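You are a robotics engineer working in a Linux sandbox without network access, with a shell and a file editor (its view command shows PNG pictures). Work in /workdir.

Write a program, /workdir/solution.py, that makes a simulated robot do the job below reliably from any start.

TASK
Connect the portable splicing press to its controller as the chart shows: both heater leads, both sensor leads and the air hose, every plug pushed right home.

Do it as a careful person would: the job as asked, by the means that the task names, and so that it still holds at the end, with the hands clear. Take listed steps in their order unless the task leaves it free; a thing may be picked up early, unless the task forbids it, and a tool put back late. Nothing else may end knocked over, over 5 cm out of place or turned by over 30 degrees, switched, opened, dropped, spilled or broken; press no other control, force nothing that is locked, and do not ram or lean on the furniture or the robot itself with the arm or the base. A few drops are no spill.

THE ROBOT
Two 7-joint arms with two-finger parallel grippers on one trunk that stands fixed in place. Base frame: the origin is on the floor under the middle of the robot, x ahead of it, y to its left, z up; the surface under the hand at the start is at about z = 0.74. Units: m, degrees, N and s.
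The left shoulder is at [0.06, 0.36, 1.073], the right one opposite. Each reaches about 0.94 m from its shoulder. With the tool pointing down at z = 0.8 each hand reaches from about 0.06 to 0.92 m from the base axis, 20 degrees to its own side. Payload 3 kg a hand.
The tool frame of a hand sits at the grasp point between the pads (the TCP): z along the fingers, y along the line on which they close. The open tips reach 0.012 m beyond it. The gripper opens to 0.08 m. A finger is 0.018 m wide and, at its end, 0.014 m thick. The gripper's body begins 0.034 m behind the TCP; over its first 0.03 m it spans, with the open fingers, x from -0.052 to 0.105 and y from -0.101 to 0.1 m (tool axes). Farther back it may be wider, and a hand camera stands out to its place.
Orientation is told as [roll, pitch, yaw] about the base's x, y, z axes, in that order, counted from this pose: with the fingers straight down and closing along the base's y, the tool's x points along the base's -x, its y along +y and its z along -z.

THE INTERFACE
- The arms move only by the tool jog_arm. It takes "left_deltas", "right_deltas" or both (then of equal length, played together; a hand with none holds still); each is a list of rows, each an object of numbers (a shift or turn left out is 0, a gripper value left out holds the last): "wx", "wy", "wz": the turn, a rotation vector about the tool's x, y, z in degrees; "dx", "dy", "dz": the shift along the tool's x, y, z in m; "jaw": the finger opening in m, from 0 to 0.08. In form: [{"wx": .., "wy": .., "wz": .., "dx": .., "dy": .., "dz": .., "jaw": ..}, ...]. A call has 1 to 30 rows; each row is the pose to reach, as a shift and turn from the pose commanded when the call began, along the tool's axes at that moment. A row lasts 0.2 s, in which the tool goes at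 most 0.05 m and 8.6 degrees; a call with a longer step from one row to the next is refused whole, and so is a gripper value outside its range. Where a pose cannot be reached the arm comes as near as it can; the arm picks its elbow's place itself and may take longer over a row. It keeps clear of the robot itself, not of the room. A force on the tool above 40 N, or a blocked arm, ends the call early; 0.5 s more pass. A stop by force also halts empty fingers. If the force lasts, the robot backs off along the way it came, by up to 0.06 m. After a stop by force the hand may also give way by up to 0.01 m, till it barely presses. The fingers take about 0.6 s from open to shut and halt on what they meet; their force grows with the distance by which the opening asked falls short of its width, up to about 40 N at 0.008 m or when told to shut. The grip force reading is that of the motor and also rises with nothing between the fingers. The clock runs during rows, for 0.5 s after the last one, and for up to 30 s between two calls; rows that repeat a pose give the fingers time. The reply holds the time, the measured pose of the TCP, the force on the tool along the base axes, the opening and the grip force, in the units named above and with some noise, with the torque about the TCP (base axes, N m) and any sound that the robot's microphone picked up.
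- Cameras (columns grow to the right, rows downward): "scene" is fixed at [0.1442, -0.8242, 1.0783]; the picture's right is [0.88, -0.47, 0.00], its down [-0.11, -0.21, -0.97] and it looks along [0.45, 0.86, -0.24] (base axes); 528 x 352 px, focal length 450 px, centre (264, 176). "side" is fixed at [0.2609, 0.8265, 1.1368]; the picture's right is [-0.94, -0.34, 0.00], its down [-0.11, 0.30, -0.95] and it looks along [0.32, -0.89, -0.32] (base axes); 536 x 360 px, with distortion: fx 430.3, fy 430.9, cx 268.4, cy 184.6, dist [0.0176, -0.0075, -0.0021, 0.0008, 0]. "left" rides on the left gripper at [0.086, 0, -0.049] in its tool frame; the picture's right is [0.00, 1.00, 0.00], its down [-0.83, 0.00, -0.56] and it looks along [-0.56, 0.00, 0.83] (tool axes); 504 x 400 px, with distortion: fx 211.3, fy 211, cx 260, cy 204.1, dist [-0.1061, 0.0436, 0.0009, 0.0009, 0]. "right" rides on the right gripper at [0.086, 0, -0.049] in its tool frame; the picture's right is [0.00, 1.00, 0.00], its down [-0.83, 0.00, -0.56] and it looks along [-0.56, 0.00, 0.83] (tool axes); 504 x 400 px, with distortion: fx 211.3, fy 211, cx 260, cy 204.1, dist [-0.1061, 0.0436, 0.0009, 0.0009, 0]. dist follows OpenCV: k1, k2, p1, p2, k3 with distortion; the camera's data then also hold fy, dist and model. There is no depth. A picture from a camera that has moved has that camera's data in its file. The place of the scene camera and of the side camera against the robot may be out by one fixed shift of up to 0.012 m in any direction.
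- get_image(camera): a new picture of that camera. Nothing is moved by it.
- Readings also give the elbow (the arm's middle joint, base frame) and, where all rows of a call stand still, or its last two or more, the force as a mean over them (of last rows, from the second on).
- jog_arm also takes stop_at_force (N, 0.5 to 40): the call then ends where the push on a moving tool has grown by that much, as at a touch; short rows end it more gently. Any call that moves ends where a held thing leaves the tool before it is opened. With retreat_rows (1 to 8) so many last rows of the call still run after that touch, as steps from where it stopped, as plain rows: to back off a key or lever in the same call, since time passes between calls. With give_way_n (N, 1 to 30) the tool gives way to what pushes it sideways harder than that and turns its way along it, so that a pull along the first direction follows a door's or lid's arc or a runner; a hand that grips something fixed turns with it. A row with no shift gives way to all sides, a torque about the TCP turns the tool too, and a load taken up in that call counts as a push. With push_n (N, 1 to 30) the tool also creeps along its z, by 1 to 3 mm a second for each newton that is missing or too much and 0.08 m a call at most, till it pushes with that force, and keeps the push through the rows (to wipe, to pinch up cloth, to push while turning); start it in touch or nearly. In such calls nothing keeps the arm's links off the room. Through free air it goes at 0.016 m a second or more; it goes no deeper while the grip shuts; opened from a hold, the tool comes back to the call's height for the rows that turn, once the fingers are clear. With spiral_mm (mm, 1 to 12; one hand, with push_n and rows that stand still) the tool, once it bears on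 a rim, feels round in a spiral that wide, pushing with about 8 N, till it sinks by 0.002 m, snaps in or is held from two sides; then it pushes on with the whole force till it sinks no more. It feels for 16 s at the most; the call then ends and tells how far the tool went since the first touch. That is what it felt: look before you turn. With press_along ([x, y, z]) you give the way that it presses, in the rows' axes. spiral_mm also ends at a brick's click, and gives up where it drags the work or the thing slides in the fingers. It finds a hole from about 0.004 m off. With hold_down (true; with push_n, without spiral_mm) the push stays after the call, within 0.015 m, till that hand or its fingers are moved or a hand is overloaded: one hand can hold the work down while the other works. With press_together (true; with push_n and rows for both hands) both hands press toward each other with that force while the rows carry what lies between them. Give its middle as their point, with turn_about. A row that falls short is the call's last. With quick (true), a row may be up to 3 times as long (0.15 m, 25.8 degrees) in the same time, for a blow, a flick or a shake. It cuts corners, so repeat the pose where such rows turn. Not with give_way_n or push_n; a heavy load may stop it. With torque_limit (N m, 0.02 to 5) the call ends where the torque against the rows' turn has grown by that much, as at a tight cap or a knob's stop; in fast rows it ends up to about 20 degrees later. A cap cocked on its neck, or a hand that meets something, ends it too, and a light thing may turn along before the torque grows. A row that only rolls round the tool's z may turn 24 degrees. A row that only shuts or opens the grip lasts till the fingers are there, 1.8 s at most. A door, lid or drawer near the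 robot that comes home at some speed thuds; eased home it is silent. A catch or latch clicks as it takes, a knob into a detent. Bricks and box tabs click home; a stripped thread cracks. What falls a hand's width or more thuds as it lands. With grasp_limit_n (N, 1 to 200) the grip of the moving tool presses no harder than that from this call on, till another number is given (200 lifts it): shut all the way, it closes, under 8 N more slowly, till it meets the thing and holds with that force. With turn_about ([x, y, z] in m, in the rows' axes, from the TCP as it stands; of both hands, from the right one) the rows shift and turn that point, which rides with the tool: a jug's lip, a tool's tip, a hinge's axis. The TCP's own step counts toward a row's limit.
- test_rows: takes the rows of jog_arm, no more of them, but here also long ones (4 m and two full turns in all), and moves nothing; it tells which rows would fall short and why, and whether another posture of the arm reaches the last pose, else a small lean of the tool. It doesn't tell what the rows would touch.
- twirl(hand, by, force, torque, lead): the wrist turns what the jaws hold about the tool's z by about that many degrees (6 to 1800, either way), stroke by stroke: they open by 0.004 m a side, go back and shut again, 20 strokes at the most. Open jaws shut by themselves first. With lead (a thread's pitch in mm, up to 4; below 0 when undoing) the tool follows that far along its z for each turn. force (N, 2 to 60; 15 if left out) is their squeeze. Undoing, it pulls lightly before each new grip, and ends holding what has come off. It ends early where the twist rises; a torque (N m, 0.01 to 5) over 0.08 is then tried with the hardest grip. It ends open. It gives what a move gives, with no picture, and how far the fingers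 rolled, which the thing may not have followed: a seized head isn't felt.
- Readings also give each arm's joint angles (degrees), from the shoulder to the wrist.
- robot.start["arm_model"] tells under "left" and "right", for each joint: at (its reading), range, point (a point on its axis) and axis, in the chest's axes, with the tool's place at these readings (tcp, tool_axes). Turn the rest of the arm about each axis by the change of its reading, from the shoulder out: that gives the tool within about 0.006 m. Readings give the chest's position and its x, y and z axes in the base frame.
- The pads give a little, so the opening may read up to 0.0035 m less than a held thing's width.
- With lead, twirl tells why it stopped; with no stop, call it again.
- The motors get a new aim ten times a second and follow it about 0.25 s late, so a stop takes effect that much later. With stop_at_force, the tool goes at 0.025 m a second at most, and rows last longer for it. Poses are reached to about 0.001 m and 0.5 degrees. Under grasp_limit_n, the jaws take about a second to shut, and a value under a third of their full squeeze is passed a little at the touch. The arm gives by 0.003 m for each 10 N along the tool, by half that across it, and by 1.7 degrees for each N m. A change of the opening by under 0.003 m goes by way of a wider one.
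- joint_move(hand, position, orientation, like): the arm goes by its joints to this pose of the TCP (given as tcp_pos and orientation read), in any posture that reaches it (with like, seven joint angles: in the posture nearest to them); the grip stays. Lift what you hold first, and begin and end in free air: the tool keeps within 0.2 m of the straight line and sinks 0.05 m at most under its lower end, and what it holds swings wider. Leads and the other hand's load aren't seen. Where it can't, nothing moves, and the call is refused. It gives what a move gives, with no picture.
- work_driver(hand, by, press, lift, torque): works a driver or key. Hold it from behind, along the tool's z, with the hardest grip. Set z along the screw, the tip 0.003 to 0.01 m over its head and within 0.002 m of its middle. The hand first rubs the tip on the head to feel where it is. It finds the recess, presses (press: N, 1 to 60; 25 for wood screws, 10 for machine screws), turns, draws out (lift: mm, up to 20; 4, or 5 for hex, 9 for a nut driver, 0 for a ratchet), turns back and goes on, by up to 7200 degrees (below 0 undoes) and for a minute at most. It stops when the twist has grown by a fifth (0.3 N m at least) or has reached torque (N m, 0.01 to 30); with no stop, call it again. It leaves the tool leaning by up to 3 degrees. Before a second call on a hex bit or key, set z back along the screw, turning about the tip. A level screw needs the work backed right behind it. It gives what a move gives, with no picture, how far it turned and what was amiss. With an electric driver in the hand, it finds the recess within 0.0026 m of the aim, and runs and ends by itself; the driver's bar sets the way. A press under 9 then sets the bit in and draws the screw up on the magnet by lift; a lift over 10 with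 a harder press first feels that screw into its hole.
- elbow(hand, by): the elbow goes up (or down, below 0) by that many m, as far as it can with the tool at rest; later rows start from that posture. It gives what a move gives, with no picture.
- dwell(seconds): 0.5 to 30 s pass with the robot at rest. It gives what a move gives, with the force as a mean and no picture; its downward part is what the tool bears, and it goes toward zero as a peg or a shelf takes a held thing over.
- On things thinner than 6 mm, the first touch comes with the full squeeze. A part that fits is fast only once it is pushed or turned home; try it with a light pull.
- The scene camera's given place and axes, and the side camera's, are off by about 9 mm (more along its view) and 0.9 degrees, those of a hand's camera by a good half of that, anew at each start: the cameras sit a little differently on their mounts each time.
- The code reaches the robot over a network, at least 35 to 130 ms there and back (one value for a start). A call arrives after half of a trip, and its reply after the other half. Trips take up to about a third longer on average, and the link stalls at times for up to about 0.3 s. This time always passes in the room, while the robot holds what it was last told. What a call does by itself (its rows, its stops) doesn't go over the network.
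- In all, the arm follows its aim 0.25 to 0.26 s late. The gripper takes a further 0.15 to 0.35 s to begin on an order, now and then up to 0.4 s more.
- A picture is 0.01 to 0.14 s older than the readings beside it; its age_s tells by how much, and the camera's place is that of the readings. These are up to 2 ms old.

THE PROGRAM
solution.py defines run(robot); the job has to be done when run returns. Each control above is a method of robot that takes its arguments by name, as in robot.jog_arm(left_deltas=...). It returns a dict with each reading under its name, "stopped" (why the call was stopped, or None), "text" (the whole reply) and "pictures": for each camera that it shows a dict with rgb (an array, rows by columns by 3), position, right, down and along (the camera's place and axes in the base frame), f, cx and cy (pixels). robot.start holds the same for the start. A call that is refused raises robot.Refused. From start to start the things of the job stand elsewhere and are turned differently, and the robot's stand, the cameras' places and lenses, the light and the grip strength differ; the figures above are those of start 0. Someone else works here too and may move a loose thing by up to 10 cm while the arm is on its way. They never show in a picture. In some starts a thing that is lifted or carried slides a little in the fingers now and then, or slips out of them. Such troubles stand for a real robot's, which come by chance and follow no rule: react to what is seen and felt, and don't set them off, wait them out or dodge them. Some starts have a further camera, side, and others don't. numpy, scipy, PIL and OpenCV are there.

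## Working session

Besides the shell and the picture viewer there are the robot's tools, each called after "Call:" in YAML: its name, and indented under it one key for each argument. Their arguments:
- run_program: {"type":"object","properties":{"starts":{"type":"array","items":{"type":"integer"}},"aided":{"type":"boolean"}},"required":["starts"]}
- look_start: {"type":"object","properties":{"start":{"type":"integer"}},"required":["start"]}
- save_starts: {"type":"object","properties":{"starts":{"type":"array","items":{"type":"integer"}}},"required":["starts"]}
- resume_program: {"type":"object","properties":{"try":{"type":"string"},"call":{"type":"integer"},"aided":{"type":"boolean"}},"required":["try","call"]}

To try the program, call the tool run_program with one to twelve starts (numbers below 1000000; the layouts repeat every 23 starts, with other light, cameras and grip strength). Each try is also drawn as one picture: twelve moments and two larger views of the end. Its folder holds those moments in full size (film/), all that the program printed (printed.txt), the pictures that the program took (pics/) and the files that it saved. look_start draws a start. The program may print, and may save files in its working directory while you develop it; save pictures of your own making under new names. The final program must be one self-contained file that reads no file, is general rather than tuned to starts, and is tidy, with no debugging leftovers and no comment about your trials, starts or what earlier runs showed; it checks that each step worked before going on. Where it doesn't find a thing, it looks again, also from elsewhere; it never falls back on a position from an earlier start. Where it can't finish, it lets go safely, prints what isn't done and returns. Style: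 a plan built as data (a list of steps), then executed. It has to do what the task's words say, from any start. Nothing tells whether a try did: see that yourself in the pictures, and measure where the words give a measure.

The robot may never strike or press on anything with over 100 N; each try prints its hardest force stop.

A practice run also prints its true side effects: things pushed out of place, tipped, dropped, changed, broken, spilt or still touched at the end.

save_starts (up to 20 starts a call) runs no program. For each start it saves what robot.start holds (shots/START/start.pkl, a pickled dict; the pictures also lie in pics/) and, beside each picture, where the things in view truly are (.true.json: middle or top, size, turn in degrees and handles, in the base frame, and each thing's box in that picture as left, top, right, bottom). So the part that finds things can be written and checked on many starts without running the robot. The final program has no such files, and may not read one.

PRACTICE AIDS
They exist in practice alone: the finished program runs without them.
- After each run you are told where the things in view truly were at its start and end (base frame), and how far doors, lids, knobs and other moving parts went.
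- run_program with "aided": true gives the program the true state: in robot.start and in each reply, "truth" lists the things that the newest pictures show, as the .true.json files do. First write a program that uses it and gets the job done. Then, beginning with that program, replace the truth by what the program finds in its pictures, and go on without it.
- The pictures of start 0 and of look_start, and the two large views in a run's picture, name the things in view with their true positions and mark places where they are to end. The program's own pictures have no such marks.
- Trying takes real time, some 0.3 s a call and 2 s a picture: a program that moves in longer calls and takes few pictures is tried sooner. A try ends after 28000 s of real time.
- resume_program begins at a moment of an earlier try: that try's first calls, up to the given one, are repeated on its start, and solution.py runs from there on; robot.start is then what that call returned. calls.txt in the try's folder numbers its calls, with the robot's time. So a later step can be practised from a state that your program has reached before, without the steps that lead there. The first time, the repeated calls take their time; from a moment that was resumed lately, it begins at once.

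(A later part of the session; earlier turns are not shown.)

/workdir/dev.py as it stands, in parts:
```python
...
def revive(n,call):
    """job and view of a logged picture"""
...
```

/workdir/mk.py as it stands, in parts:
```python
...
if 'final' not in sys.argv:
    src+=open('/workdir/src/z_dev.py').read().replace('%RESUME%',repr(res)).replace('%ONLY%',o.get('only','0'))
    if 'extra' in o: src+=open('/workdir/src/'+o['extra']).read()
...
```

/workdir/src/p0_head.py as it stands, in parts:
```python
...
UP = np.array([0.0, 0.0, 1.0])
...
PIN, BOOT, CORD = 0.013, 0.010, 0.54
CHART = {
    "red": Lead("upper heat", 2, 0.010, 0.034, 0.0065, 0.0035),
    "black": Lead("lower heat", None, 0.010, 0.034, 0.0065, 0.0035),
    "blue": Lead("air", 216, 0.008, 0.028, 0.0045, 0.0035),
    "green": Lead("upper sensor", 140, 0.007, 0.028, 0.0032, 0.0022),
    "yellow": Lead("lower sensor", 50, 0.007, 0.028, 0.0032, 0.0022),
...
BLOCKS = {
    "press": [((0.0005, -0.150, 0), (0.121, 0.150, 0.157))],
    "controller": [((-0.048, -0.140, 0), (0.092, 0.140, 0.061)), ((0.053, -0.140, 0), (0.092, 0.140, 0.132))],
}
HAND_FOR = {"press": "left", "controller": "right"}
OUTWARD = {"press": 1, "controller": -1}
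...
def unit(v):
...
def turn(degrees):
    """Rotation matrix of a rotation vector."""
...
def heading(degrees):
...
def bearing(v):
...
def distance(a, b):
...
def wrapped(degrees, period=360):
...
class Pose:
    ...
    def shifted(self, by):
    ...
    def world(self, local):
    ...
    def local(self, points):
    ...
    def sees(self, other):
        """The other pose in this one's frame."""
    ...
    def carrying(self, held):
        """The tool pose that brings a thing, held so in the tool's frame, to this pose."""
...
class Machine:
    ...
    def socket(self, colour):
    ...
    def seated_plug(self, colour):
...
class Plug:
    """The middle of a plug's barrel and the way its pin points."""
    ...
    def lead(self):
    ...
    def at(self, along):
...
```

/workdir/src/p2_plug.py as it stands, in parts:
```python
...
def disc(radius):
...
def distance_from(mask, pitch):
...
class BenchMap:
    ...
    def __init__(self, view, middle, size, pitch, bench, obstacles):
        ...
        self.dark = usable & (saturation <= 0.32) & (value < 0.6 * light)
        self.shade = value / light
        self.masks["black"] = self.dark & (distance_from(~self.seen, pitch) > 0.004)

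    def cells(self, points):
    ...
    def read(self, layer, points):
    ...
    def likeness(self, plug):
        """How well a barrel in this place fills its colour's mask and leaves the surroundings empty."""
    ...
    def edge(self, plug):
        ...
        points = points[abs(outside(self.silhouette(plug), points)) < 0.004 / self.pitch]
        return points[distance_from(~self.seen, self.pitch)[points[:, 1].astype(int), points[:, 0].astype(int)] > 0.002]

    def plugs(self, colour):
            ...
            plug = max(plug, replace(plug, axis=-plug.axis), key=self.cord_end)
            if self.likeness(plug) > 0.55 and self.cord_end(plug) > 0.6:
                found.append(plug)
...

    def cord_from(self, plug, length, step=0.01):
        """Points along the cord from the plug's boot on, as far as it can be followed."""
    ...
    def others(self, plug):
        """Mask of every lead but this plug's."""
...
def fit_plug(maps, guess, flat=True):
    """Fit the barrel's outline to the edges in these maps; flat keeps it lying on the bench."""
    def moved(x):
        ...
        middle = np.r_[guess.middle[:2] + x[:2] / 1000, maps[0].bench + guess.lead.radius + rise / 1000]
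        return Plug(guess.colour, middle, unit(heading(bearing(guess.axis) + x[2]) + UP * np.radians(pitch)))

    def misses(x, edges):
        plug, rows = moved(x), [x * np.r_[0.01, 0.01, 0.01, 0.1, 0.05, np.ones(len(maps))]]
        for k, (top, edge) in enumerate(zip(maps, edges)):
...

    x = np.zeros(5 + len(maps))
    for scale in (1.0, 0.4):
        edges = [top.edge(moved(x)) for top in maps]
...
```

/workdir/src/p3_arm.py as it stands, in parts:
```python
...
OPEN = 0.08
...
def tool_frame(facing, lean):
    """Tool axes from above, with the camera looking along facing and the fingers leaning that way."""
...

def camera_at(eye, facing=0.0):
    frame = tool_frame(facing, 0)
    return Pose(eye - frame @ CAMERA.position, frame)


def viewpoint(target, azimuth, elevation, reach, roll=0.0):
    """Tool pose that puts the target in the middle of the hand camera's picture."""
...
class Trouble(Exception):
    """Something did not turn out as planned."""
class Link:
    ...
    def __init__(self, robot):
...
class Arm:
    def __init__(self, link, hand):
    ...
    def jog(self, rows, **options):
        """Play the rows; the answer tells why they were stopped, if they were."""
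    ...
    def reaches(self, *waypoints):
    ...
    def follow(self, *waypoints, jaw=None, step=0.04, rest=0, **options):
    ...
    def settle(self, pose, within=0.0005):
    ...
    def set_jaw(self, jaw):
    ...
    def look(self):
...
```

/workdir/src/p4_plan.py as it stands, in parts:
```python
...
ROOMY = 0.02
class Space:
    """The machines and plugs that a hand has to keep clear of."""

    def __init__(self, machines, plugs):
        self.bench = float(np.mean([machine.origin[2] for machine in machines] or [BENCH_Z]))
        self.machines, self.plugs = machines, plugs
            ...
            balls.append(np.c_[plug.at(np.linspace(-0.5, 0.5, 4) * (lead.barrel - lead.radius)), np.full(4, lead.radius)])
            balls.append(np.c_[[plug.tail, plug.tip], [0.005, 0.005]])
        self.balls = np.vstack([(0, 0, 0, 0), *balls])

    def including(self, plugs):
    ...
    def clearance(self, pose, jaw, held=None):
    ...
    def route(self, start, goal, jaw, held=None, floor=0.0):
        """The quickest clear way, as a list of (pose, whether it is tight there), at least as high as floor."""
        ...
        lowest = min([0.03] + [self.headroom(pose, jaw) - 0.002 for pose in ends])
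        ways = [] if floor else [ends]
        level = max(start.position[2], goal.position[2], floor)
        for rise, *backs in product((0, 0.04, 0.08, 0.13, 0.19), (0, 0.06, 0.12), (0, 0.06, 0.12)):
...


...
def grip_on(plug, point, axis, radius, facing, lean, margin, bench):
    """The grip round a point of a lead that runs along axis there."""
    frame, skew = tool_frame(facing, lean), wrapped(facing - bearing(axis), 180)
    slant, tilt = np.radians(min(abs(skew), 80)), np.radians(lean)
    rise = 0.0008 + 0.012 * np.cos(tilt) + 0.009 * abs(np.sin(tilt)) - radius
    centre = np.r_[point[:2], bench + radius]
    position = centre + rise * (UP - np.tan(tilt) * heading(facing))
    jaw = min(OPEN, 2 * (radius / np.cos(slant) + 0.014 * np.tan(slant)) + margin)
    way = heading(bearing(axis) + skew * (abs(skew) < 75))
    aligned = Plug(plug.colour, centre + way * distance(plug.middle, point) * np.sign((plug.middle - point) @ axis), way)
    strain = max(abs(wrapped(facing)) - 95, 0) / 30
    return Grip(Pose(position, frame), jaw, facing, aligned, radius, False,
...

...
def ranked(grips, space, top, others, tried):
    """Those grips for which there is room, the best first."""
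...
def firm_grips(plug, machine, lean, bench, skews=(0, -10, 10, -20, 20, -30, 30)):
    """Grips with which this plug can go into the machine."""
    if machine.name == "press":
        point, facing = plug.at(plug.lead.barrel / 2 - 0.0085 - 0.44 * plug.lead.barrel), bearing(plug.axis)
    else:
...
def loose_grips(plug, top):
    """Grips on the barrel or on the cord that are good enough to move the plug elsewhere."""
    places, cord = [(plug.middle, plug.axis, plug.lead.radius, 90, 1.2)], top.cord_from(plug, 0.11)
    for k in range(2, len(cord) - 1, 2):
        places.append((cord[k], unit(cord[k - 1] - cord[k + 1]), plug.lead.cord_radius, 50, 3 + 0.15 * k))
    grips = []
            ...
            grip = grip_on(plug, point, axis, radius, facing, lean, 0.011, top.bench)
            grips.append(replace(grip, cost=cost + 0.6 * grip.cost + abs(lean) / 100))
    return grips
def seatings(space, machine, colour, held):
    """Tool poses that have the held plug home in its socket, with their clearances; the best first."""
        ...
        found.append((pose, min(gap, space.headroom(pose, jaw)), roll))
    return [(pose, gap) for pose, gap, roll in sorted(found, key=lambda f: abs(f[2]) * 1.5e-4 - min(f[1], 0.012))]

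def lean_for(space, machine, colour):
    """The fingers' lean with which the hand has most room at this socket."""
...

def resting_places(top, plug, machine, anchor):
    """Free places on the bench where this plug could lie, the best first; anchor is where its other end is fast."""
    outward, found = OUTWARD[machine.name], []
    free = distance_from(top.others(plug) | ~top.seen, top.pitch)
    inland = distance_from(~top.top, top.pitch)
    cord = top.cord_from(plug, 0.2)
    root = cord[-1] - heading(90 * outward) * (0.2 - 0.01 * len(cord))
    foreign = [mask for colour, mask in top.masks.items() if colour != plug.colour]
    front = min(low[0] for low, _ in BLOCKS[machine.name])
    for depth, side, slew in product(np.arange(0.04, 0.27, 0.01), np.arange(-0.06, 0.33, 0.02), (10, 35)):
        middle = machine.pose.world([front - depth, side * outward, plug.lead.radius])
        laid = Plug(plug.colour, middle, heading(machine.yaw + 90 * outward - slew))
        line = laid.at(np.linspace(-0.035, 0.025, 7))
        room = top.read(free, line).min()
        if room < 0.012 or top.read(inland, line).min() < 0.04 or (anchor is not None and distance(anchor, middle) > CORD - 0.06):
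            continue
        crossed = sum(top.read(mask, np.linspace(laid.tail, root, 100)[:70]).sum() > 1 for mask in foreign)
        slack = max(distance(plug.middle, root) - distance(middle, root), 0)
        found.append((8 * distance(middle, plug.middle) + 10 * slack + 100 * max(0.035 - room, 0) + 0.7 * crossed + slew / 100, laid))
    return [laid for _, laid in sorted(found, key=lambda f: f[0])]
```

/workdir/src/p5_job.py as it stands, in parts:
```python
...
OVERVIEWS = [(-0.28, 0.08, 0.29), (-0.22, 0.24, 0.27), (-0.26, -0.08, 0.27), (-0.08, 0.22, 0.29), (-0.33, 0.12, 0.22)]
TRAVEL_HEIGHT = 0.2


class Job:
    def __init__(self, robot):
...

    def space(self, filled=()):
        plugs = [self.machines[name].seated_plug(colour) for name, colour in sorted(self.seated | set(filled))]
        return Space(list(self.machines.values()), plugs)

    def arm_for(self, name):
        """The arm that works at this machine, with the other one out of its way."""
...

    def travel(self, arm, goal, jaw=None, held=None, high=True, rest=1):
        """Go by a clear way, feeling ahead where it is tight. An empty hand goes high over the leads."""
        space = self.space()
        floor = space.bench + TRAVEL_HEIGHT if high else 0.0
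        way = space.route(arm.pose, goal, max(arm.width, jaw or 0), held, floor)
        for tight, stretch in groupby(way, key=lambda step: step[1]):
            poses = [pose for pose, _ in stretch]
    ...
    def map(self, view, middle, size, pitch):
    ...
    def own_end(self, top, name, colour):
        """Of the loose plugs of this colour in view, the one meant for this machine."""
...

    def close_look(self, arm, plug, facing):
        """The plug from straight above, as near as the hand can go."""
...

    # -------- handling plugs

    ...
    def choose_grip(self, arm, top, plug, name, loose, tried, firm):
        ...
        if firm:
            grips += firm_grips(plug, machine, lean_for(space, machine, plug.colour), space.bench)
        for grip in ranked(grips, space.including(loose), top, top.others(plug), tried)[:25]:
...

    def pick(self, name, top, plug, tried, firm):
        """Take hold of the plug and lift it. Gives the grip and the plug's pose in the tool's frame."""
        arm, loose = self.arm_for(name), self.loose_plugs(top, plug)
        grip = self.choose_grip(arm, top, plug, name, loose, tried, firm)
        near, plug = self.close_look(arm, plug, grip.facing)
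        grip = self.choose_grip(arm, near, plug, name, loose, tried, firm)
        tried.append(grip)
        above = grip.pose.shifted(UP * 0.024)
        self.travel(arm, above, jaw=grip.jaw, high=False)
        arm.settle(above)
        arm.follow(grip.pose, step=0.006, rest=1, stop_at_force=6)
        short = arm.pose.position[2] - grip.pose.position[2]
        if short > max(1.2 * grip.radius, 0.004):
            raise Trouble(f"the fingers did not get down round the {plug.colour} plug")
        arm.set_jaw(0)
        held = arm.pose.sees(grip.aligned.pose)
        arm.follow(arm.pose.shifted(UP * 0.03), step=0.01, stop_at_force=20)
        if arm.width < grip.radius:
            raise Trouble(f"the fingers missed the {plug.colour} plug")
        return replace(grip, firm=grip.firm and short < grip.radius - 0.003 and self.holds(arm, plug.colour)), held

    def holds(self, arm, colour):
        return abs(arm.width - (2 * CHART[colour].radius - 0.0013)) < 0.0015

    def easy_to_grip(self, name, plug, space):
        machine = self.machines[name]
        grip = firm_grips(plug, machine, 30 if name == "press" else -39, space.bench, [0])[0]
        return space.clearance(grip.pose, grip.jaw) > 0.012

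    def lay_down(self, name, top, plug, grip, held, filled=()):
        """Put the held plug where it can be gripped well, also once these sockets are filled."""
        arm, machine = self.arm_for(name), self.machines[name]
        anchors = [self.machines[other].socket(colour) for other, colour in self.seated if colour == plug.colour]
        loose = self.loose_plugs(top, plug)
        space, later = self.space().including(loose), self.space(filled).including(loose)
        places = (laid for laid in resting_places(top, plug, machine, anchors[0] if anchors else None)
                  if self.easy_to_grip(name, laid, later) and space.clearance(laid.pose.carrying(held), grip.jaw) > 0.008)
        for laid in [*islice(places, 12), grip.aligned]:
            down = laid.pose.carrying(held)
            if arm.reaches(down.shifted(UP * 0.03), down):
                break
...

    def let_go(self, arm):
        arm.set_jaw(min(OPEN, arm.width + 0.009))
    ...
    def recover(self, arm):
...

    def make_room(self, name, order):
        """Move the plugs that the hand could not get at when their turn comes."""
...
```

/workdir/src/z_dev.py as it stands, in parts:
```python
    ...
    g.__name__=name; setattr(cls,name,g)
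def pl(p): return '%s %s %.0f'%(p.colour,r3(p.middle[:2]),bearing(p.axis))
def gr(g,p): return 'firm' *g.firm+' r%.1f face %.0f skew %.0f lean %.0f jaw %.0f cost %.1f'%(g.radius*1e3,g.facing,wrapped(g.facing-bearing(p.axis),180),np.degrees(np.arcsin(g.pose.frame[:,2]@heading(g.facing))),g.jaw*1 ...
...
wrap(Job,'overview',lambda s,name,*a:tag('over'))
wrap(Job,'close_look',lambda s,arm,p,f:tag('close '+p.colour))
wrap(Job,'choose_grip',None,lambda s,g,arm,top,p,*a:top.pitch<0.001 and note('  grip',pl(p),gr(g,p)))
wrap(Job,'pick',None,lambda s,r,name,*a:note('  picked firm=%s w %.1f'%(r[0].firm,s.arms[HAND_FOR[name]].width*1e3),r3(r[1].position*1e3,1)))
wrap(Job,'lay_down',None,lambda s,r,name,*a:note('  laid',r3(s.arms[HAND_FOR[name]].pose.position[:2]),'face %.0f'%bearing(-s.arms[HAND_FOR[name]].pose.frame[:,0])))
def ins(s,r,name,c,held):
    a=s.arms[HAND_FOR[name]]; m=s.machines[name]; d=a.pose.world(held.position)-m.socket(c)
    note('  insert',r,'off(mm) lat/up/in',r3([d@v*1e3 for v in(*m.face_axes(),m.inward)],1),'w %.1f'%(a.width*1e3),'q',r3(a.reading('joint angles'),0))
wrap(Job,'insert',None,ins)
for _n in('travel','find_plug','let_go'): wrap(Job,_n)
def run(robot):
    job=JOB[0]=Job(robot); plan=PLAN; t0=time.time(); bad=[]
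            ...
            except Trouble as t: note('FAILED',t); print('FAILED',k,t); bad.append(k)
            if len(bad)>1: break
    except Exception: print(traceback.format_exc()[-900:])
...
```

```bash
cd /workdir && python - <<'EOF'
s=open('src/p2_plug.py').read()
s=s.replace('''        self.shade = value / light
        self.masks["black"] = self.dark & (distance_from(~self.seen, pitch) > 0.004)
''','''        black = cv2.morphologyEx((self.dark & (value < 0.5 * light)).astype(np.uint8), cv2.MORPH_CLOSE, disc(0.0012 / pitch))
        self.masks["black"] = (black > 0) & (distance_from(~self.seen, pitch) > 0.004)
''')
s=s.replace('self.likeness(plug) > 0.55','self.likeness(plug) > 0.48')
open('src/p2_plug.py','w').write(s)
EOF
cat >> dev.py <<'EOF'
def true_plugs(l,colour):
    out=[]
    for t in l.get('truth') or []:
        if t['name'].startswith(colour) and 'plug' in t['name']: out.append(t)
    return out
EOF
python - <<'EOF'
import sys; sys.path.insert(0,'/workdir')
from dev import *
l=[l for l in tl.pics('011_start24') if l['n']>=245][0]
print(true_plugs(l,'red'),true_plugs(l,'yellow'))
EOF
cat mk_truth.py | head -30
```

```text
[{'name': 'red heater plug', 'centre': [0.651, 0.225, 0.84], 'size': [0.02, 0.02, 0.057], 'yaw': -94.0, 'tilt': 91, 'foot_top_z': [0.828, 0.852]}, {'name': 'red heater plug', 'centre': [0.718, -0.105, 0.818], 'size': [0.02, 0.02, 0.057], 'yaw': -176.0, 'tilt': 1, 'foot_top_z': [0.789, 0.846]}] [{'name': 'yellow sensor plug', 'centre': [0.617, 0.019, 0.785], 'size': [0.014, 0.014, 0.051], 'yaw': -99.0, 'tilt': 90, 'foot_top_z': [0.778, 0.792]}, {'name': 'yellow sensor plug', 'centre': [0.404, -0.424, 0.747], 'size': [0.014, 0.014, 0.051], 'yaw': -3.0, 'tilt': 90, 'foot_top_z': [0.739, 0.755]}]
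exec(open('src/p0_head.py').read()+open('src/p1_cam.py').read())
import tl,pickle
ALL={}
for s in range(23):
    d=tl.load(s); TT=tl.truth(s); T={t['name'][:7]:t for t in TT if 'press' in t['name']}
    M={}
    for name,h,k,off in(('press','left','portabl',0.0605),('controller','right','press c',0.022)):
        if k in T:
            yaw=T[k]['yaw']+90; o=np.array(T[k]['centre'])-heading(yaw)*off; o[2]=0.74; M[name]=(o,yaw); continue
        for hh in (h,'left','right'):
            m=find_machine(View(d['pictures'][hh],hh,np.zeros(6)),name,0.74,4)
            if m is not None: M[name]=(np.r_[m.origin[:2],0.74],m.yaw); break
    P={}
    for c in CHART:
        ps=[t for t in TT if t['name'].startswith(c) and 'plug' in t['name']]
        ld=[t for t in TT if t['name'].startswith(c) and 'plug' not in t['name']]
        P[c]=[]
        for t in ps:
            cs=np.array(ld[0]['corners']); e=cs[np.linalg.norm(cs-t['centre'],axis=1).argmin()]
            u=unit(np.array(t['centre'])-e)
            P[c].append((np.array(t['centre']),u))
        P[c].sort(key=lambda p:-p[0][1])
    ALL[s]=(M,P); print(s,list(M),[len(v) for v in P.values()])
pickle.dump(ALL,open('truth_all.pkl','wb'))
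```

```bash
cd /workdir && python - <<'EOF'
s=open('src/p3_arm.py').read()
s=s.replace('''def camera_at(eye, facing=0.0):
    frame = tool_frame(facing, 0)''','''def camera_at(eye, facing=0.0, lean=0.0):
    frame = tool_frame(facing, lean)''')
open('src/p3_arm.py','w').write(s)

s=open('src/p4_plan.py').read()
s=s.replace('''    def __init__(self, machines, plugs):
''','''    def __init__(self, machines, plugs, stub=0.0):
''')
s=s.replace('''            balls.append(np.c_[[plug.tail, plug.tip], [0.005, 0.005]])
''','''            balls.append(np.c_[[plug.tip, *np.linspace(plug.tail, plug.tail - stub * plug.axis, 4)], np.full(5, 0.005)])
''')
s=s.replace('''    way = heading(bearing(axis) + skew * (abs(skew) < 75))
    aligned = Plug(plug.colour, centre + way * distance(plug.middle, point) * np.sign((plug.middle - point) @ axis), way)
''','''    way = heading(bearing(axis) + skew)
    aligned = Plug(plug.colour, centre + way * distance(plug.middle, point) * np.sign((plug.middle - point) @ axis), way)
''')
s=s.replace('''            grips.append(replace(grip, cost=cost + 0.6 * grip.cost + abs(lean) / 100))''',
'''            grips.append(replace(grip, cost=cost + 0.8 * grip.cost + abs(lean) / 100))''')
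s=s.replace('''[(plug.middle, plug.axis, plug.lead.radius, 90, 1.2)]''','''[(plug.middle, plug.axis, plug.lead.radius, 90, 2.0)]''')
s=s.replace('''    return [(pose, gap) for pose, gap, roll in sorted(found, key=lambda f: abs(f[2]) * 1.5e-4 - min(f[1], 0.012))]''',
'''    return [(pose, gap) for pose, gap, roll in sorted(found, key=lambda f: abs(f[2]) * 1e-4 - min(f[1], 0.012))]''')
a=s.index('def resting_places')
s=s[:a]+'''def resting_places(top, plug, machine, anchor):
    """Free places on the bench where this plug could lie, the best first; anchor is where its other end is fast.
    A good place neither drags the cord along, nor bows it, nor lays it across others."""
    outward, found = OUTWARD[machine.name], []
    free = distance_from(top.others(plug) | ~top.seen, top.pitch)
    inland = distance_from(~top.top, top.pitch)
    cord = top.cord_from(plug, 0.2)
    root = cord[-1] - heading(90 * outward) * (0.2 - 0.01 * len(cord))
    foreign = [mask for colour, mask in top.masks.items() if colour != plug.colour]
    front = min(low[0] for low, _ in BLOCKS[machine.name])
    for depth, side, slew in product(np.arange(0.04, 0.23, 0.01), np.arange(-0.06, 0.31, 0.02), (0, 15, 30)):
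        middle = machine.pose.world([front - depth, side * outward, plug.lead.radius])
        laid = Plug(plug.colour, middle, heading(machine.yaw + 90 * outward - slew))
        line = laid.at(np.linspace(-0.035, 0.025, 7))
        room = top.read(free, line).min()
        if room < 0.012 or top.read(inland, line).min() < 0.06 or (anchor is not None and distance(anchor, middle) > CORD - 0.08):
            continue
        crossed = sum(top.read(mask, np.linspace(laid.tail, root, 100)[:70]).sum() > 1 for mask in foreign)
        pull = distance(middle, root) - distance(plug.middle, root)
        strain = max(-pull, 0) * 20 + max(pull, 0) * (12 if anchor is None else -3)
        bend = abs(wrapped(bearing(laid.axis) - bearing(middle - root)))
        found.append((8 * distance(middle, plug.middle) + strain + 80 * max(0.033 - room, 0) + 0.5 * crossed + bend / 150, laid))
    return [laid for _, laid in sorted(found, key=lambda f: f[0])]
'''
open('src/p4_plan.py','w').write(s)

s=open('src/p5_job.py').read()
s=s.replace('''    def space(self, filled=()):
        plugs = [self.machines[name].seated_plug(colour) for name, colour in sorted(self.seated | set(filled))]
        return Space(list(self.machines.values()), plugs)
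''','''    def space(self, filled=()):
        """As it is now, or as it will be once these sockets are filled too, with stiff cords standing off them."""
        plugs = [self.machines[name].seated_plug(colour) for name, colour in sorted(self.seated | set(filled))]
        return Space(list(self.machines.values()), plugs, 0.04 if filled else 0.0)
''')
s=s.replace('''    def travel(self, arm, goal, jaw=None, held=None, high=True, rest=1):
        """Go by a clear way, feeling ahead where it is tight. An empty hand goes high over the leads."""
        space = self.space()
        floor = space.bench + TRAVEL_HEIGHT if high else 0.0
        way = space.route(arm.pose, goal, max(arm.width, jaw or 0), held, floor)
''','''    def travel(self, arm, goal, jaw=None, held=None, height=TRAVEL_HEIGHT, rest=1):
        """Go by a clear way at this height over the bench or more, feeling ahead where it is tight."""
        space = self.space()
        way = space.route(arm.pose, goal, max(arm.width, jaw or 0), held, space.bench + height)
''')
a=s.index('    def close_look'); b=s.index('    # -------- handling plugs')
s=s[:a]+'''    def close_look(self, arm, plug, attempt):
        """The plug from above, as near as the hand can go."""
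        space = self.space()
        poses = [camera_at(plug.middle + UP * height - back * heading(facing), facing, lean)
                 for back, height, lean in ((0.01, 0.19, -15), (0.05, 0.2, -10), (0.09, 0.21, 0), (0.08, 0.26, 0), (0.16, 0.24, 0))
                 for facing in np.roll([0, 35, -35], -attempt)]
        pose = next((pose for pose in poses if space.clearance(pose, OPEN) > ROOMY and arm.reaches(pose)), arm.pose)
        self.travel(arm, pose, jaw=OPEN, rest=2)
        near = self.map(arm.look(), plug.middle, (0.26, 0.26), 0.0006)
        plugs = [other for other in near.plugs(plug.colour) if distance(other.middle, plug.middle) < 0.02]
        if not plugs:
            raise Trouble(f"the {plug.colour} plug is not where it was")
        return near, plugs[0]

'''+s[b:]
a=s.index('    def pick('); b=s.index('    def let_go')
s=s[:a]+'''    def pick(self, name, top, plug, tried, firm):
        """Take hold of the plug and lift it. Gives the grip and the plug's pose in the tool's frame."""
        arm, loose = self.arm_for(name), self.loose_plugs(top, plug)
        near, plug = self.close_look(arm, plug, len(tried))
        grip = self.choose_grip(arm, near, plug, name, loose, tried, firm)
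        tried.append(grip)
        above = grip.pose.shifted(UP * 0.024)
        self.travel(arm, above, jaw=grip.jaw, height=0.11)
        arm.settle(above)
        arm.follow(grip.pose, step=0.006, rest=1, stop_at_force=6)
        short = arm.pose.position[2] - grip.pose.position[2]
        if short > max(1.2 * grip.radius, 0.004):
            raise Trouble(f"the fingers did not get down round the {plug.colour} plug")
        arm.set_jaw(0)
        crosswise = arm.width > 2 * grip.radius + 0.008
        held = arm.pose.sees((plug if crosswise else grip.aligned).pose)
        arm.follow(arm.pose.shifted(UP * 0.028), step=0.014)
        if arm.width < grip.radius:
            raise Trouble(f"the fingers missed the {plug.colour} plug")
        return replace(grip, firm=grip.firm and short < grip.radius - 0.003 and self.holds(arm, plug.colour)), held

    def holds(self, arm, colour):
        return abs(arm.width - (2 * CHART[colour].radius - 0.0013)) < 0.0015

    def ready_grip(self, name, plug, space):
        """The grip that takes this plug straight to its socket with room to spare, if there is one."""
        grips = firm_grips(plug, self.machines[name], USUAL_LEAN[name], space.bench, (-15, 0))[::2]
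        return grips[0] if all(space.clearance(grip.pose, grip.jaw) > 0.012 for grip in grips) else None

    def lay_down(self, name, top, plug, grip, held, filled=()):
        """Put the held plug where it can be gripped well, also once these sockets are filled."""
        arm, machine = self.arm_for(name), self.machines[name]
        anchors = [self.machines[other].socket(colour) for other, colour in self.seated if colour == plug.colour]
        loose = self.loose_plugs(top, plug)
        space, later = self.space().including(loose), self.space(filled).including(loose)
        places = ((laid.pose.carrying(held), self.ready_grip(name, laid, later))
                  for laid in resting_places(top, plug, machine, anchors[0] if anchors else None))
        places = ((down, ready) for down, ready in places if ready and space.clearance(down, grip.jaw) > 0.008)
        down = next((down for down, ready in islice(places, 20)
                     if arm.reaches(down.shifted(UP * 0.03), down) and arm.reaches(ready.pose.shifted(UP * 0.1), ready.pose)), grip.pose)
        self.travel(arm, down.shifted(UP * 0.025), held=held, height=0, rest=0)
        arm.follow(down.shifted(UP * 0.001), step=0.008, rest=1, stop_at_force=5)
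        arm.set_jaw(min(OPEN, arm.width + 0.012))
        arm.follow(arm.pose.shifted(UP * 0.04), step=0.02)

    def insert(self, name, colour, held, loose):
        """Carry the plug to its socket and push it home. Tells whether it snapped in."""
        arm, machine = self.arm_for(name), self.machines[name]
        for home, _ in seatings(self.space().including(loose), machine, colour, held)[:8]:
            hover = home.shifted(-machine.inward * (PIN + 0.025))
            if arm.reaches(hover, home):
                break
        else:
            raise Trouble(f"the arm cannot reach the {name}'s {CHART[colour].socket} socket")
        self.travel(arm, hover, held=held, height=0.07)
        mouth = home.shifted(-machine.inward * (PIN + 0.005))
        for spiral in (6, 10):
            if not self.holds(arm, colour):
                return False
            if not arm.follow(mouth, step=0.006, rest=1, stop_at_force=5):
                arm.settle(mouth)
            if self.push(arm, machine, spiral):
                return True
            if (home.position - arm.pose.position) @ machine.inward < PIN / 2:
                arm.set_jaw(arm.width + 0.005)
                arm.set_jaw(0)
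                if self.push(arm, machine, 1):
                    return True
            arm.follow(arm.pose.shifted(machine.inward * ((hover.position - arm.pose.position) @ machine.inward)), step=0.008)
        return False

    def push(self, arm, machine, spiral):
        heard = len(self.link.sounds)
        arm.jog([{}] * 3, push_n=20, spiral_mm=spiral, press_along=(arm.pose.frame.T @ machine.inward).tolist())
        return "snap" in self.link.sounds[heard:]

'''+s[b:]
a=s.index('    def make_room'); b=s.index('def run(robot)')
s=s[:a]+'''    def shut_in(self, top, name, colour):
        """A plug whose turn comes later and that would by then be out of the hand's reach, if there is one."""
        order = ORDER[name]
        for k in range(order.index(colour) + 1, len(order)):
            plug, filled = self.own_end(top, name, order[k]), [(name, earlier) for earlier in order[:k]]
            if plug is None:
                continue
            firm = firm_grips(plug, self.machines[name], USUAL_LEAN[name], top.bench)
            sure = [grip for grip in loose_grips(plug, top) if grip.radius == plug.lead.radius and grip.cost < 3.6]
            if not ranked(firm, self.space(filled), None, None, []) and not ranked(sure, self.space([(name, colour)]), None, None, []):
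                return plug, filled
        return None

    def connect(self, name, colour):
        arm, tried, moved = self.arm_for(name), [], []
        for _ in range(10):
            try:
                top, plug = self.find_plug(name, colour)
                awkward = len(moved) < 3 and self.shut_in(top, name, colour)
                if awkward:
                    self.lay_down(name, top, awkward[0], *self.pick(name, top, awkward[0], moved, False), awkward[1])
                    continue
                grip, held = self.pick(name, top, plug, tried, True)
                if grip.firm and self.insert(name, colour, held, self.loose_plugs(top, plug)):
                    self.seated.add((name, colour))
                    self.let_go(arm)
                    return
                self.lay_down(name, top, plug, grip, held)
            except Trouble as trouble:
                print(f"{trouble}; trying again")
                self.recover(arm)
        raise Trouble(f"the {colour} plug would not go into the {name}")


PLAN = [
    (Job.survey, "press"),
    (Job.survey, "controller"),
    (Job.calibrate,),
    *[(Job.connect, name, colour) for name, order in ORDER.items() for colour in order],
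    (Job.park, "right"),
]


'''+s[b:]
s=s.replace('''TRAVEL_HEIGHT = 0.2
''','''TRAVEL_HEIGHT = 0.2
USUAL_LEAN = {"press": 30, "controller": -39}
ORDER = {"press": ["yellow", "green", "black", "blue", "red"], "controller": ["red", "black", "blue", "green", "yellow"]}
''')
s=s.replace('lean_for(space, machine, plug.colour)','lean_for(space.including(loose), machine, plug.colour)')
open('src/p5_job.py','w').write(s)

s=open('src/p4_plan.py').read()
s=s.replace("        ways = [] if floor else [ends]\n","        ways = [ends] if floor <= min(pose.position[2] for pose in ends) else []\n")
open('src/p4_plan.py','w').write(s)

s=open('src/z_dev.py').read()
s=s.replace("def ins(s,r,name,c,held):","def ins(s,r,name,c,held,*_):")
s=s.replace("wrap(Job,'insert',None,ins)","""CUR={}
def probe(s,name,c,held,what):
    a=s.arms[HAND_FOR[name]]; tag(what+' '+c); a.look(); l=LOG[-1]; l['held']=(held.position,held.frame); lead=CHART[c]
    T=[t for t in l['truth'] or [] if t['name'].startswith(c) and 'plug' in t['name']]
    if not T: return
    t=min(T,key=lambda t:distance(t['centre'],a.pose.position)); d=held.local(a.pose.local(t['centre']))*1e3+[0,0,lead.barrel*500-1.5]
    note('   %s up/lat/fwd'%what,r3(d,0),'tilt',t['tilt'])
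def ins0(s,name,c,held,*_): CUR.update(name=name,c=c,held=held); probe(s,name,c,held,'lifted')
wrap(Job,'insert',ins0,ins)
wrap(Job,'push',lambda s,arm,m,sp:sp>1 and probe(s,*CUR.values(),'mouth'),lambda s,r,*a:r or probe(s,*CUR.values(),'jam'))""")
s=s.replace("lambda s,arm,p,f:tag('close '+p.colour)","lambda s,arm,p,*a:tag('close '+p.colour)")
s=s.replace("if len(bad)>1: break","if bad: break")
open('src/z_dev.py','w').write(s)
EOF
cat > t_acc.py <<'EOF'
from dev import *
E={}
for run in sys.argv[1:]:
    for l in tl.pics(run):
        if l['tag'].startswith('close') and l['truth']:
            c=l['tag'][6:]; j,v,l=revive(run,l['n']); T=true_plugs(l,c)
            if not T: continue
            t=min(T,key=lambda t:distance(t['centre'][:2],v.eye[:2])); m=j.map(v,np.array(t['centre']),(0.24,0.24),0.0006); f=m.plugs(c)
            if not f: print('none',run,l['n'],c); continue
            p=f[0]; d=(p.at(0.0015)-t['centre'])*1e3; e=[d@p.axis,d@np.cross(UP,p.axis),d[2],m.likeness(p)]; E.setdefault(c,[]).append(e)
for c,e in E.items(): print(c,len(e),np.mean(e,0).round(1),np.std(e,0).round(1),np.min(e,0).round(2),np.max(e,0).round(1))
EOF
python t_acc.py 011_start24 011_start28 011_start30 && python mk.py
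```

```text
yellow 10 [ 0.1 -0.4 -1.8  0.9] [0.3 0.4 2.4 0. ] [-0.3  -1.13 -5.66  0.91] [0.6 0.3 0.1 1. ]
black 15 [-0.4 -0.7 -0.2  0.7] [0.8 0.7 0.2 0.1] [-1.02 -1.5  -0.66  0.55] [1.3 0.6 0.1 0.8]
green 5 [ 0.6  0.3 -0.1  0.9] [0.6 0.4 0.1 0. ] [-0.08 -0.24 -0.17  0.87] [1.4 0.8 0.1 0.9]
blue 13 [-0.1  0.2 -0.6  0.9] [0.7 0.7 0.6 0. ] [-1.26 -1.1  -2.17  0.89] [1.  1.2 0.1 1. ]
red 13 [-0.3 -0.  -0.9  0.9] [0.7 0.5 1.9 0. ] [-1.21 -0.71 -7.17  0.92] [1.4 1.3 0.1 1. ]
```

```bash
cd /workdir && python - <<'EOF'
s=open('src/p5_job.py').read()
a=s.index('    def close_look'); b=s.index('    # -------- handling plugs')
s=s[:a]+'''    def look_at(self, arm, plug, poses):
        """A map round the plug from the first of these poses that the hand can take, and the plug in it."""
        space = self.space()
        pose = next((pose for pose in poses if space.clearance(pose, OPEN) > ROOMY and arm.reaches(pose)), arm.pose)
        self.travel(arm, pose, jaw=OPEN, height=0.1, rest=2)
        near = self.map(arm.look(), plug.middle, (0.26, 0.26), 0.0006)
        return near, next((other for other in near.plugs(plug.colour) if distance(other.middle, plug.middle) < 0.025), None)

    def close_look(self, arm, plug, attempt):
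        """The plug from the side and from above, which also tells whether it lies flat."""
        across = float(np.clip(wrapped(bearing(plug.axis) + 90, 180), -50, 50))
        side, from_side = self.look_at(arm, plug, [viewpoint(plug.middle, facing, elevation, reach)
                                                   for elevation, reach in ((40, 0.21), (45, 0.26), (55, 0.22))
                                                   for facing in (across, 0, across + 30, across - 30)])
        near, from_above = self.look_at(arm, plug, [
            camera_at(plug.middle + UP * height - back * heading(facing), facing, lean)
            for back, height, lean in ((0.0, 0.19, -15), (0.04, 0.22, -10), (0.07, 0.26, 0), (0.14, 0.26, 0))
            for facing in np.roll([across, across + 35, across - 35], -attempt)])
        if from_above is None:
            raise Trouble(f"the {plug.colour} plug is not where it was")
        if from_side and distance(from_side.middle, from_above.middle) < 0.025:
            tilted = fit_plug([near, side], from_above, flat=False)
            if abs(tilted.axis[2]) > 0.07 or tilted.middle[2] > from_above.middle[2] + 0.002:
                return near, tilted
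        return near, from_above

'''+s[b:]
s=s.replace('''        for home, _ in seatings(self.space().including(loose), machine, colour, held)[:8]:
            hover = home.shifted(-machine.inward * (PIN + 0.025))
            if arm.reaches(hover, home):
                break
        else:
            raise Trouble(f"the arm cannot reach the {name}'s {CHART[colour].socket} socket")
''','''        for home, gap in seatings(self.space().including(loose), machine, colour, held)[:8]:
            hover = home.shifted(-machine.inward * (PIN + 0.025))
            if gap > -0.003 and arm.reaches(hover, home):
                break
        else:
            return False
''')
open('src/p5_job.py','w').write(s)

s=open('src/p4_plan.py').read()
a=s.index("    frame, skew = tool_frame"); b=s.index("    strain = max(abs(wrapped(facing))")
s=s[:a]+'''    frame, skew = tool_frame(facing, lean), wrapped(facing - bearing(axis), 180)
    slant, tilt = np.radians(min(abs(skew), 80)), np.radians(lean)
    rise = max(bench + 0.0008 + 0.012 * np.cos(tilt) + 0.009 * abs(np.sin(tilt)) - point[2], 0.004)
    position = point + rise * (UP - np.tan(tilt) * heading(facing))
    jaw = min(OPEN, 2 * (radius / np.cos(slant) + 0.014 * np.tan(slant)) + margin)
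    way = turn(UP * skew) @ axis
    aligned = Plug(plug.colour, point + way * ((plug.middle - point) @ axis), way)
'''+s[b:]
s=s.replace('''    if machine.name == "press":
        point, facing''','''    lean += np.sign(lean) * min(np.degrees(np.arcsin(plug.axis[2])), 0)
    if machine.name == "press":
        point, facing''')
s=s.replace('''        places.append((cord[k], unit(''','''        places.append((np.r_[cord[k, :2], top.bench + plug.lead.cord_radius], unit(''')
open('src/p4_plan.py','w').write(s)

s=open('src/p2_plug.py').read()
s=s.replace('''        return points[distance_from(~self.seen, self.pitch)[points[:, 1].astype(int), points[:, 0].astype(int)] > 0.002]''',
'''        covered = ~self.seen | np.any([mask for colour, mask in self.masks.items()
                                       if colour not in (plug.colour, "black")], axis=0)
        return points[distance_from(covered, self.pitch)[points[:, 1].astype(int), points[:, 0].astype(int)] > 0.0015]''')
s=s.replace('''unit(heading(bearing(guess.axis) + x[2]) + UP * np.radians(pitch))''','''unit(heading(bearing(guess.axis) + x[2]) + UP * np.tan(np.radians(pitch)))''')
s=s.replace("x * np.r_[0.01, 0.01, 0.01, 0.1, 0.05, np.ones(len(maps))]","x * np.r_[0.01, 0.01, 0.01, 0.05, 0.02, np.ones(len(maps))]")
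s=s.replace("    for scale in (1.0, 0.4):","    for scale in (1.0, 0.4) if flat else (3.0, 1.5, 0.5):")
open('src/p2_plug.py','w').write(s)
s=open('src/z_dev.py').read()
s=s.replace("def pl(p): return '%s %s %.0f'%(p.colour,r3(p.middle[:2]),bearing(p.axis))","def pl(p): return '%s %s %.0f'%(p.colour,r3(p.middle[:2]),bearing(p.axis))+(' PITCH %.0f z%.0f'%(np.degrees(np.arcsin(p.axis[2])),(p.middle[2]-0.74-p.lead.radius)*1e3) if abs(p.axis[2])>1e-6 else '')")
s=s.replace("lambda s,g,arm,top,p,*a:top.pitch<0.001 and note('  grip',pl(p),gr(g,p)))","lambda s,g,arm,top,p,*a:note('  grip',pl(p),gr(g,p),[(t['tilt'],round((t['centre'][2]-.74-p.lead.radius)*1e3)) for t in LOG[-1]['truth'] or [] if 'plug' in t['name'] and t['name'].startswith(p.colour) and distance(t['centre'],p.middle)<0.03]))")
open('src/z_dev.py','w').write(s)
EOF
python mk.py && python - <<'EOF'
import sys; sys.path.insert(0,'/workdir')
from dev import *
# dry run of the planning code on logged pictures
j,v,l=revive('011_start30',23); top=j.map(v,v.eye+[0.19,0,0],(0.56,0.72),0.001)
for c in ORDER['press']:
    t0=time.process_time(); r=j.shut_in(top,'press',c); p=j.own_end(top,'press',c); R=resting_places(top,p,j.machines['press'],None)
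    r2=next((x for x in R if j.ready_grip('press',x,j.space())),None); print(c,r and r[0].colour,round(time.process_time()-t0,1),r2 and ((r2.middle-p.middle).round(2),round(bearing(r2.axis))))
print(fit_plug([top,top],p,False).axis)
EOF
```

```text
Traceback (most recent call last):
  File "<stdin>", line 6, in <module>
  File "/workdir/src/p4_plan.py", line 158, in resting_places
    free = distance_from(top.others(plug) | ~top.seen, top.pitch)
                         ~~~~~~~~~~^^^^^^
  File "/workdir/src/p2_plug.py", line 127, in others
    mask = np.any([mask for colour, mask in self.masks.items() if colour not in (plug.colour, "black")], axis=0)
                                                                                 ^^^^^^^^^^^
AttributeError: 'NoneType' object has no attribute 'colour'
```

```bash
cd /workdir && python - <<'EOF'
import sys; sys.path.insert(0,'/workdir')
from dev import *
j,v,l=revive('011_start30',25); top=j.map(v,v.eye+[0.19,0,0],(0.56,0.72),0.001); print(l['tag'],l['hand'])
for c in ORDER['press']:
    t0=time.process_time(); r=j.shut_in(top,'press',c); p=j.own_end(top,'press',c); R=resting_places(top,p,j.machines['press'],None)
    r2=next((x for x in R if j.ready_grip('press',x,j.space())),None); print(c,r and r[0].colour,round(time.process_time()-t0,1),r2 and ((r2.middle-p.middle).round(2),round(bearing(r2.axis))))
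print(fit_plug([top,top],p,False).axis)
EOF
```

```text
over left
yellow None 0.8 (array([0., 0., 0.]), 89)
green None 0.7 (array([ 0.  , -0.01,  0.  ]), 89)
black None 0.6 (array([-0.01,  0.  ,  0.  ]), 89)
blue None 0.4 (array([-0.14,  0.04,  0.  ]), 89)
red None 0.2 (array([-0.02, -0.01,  0.  ]), 89)
[ 0.2446  0.9362 -0.2525]
```

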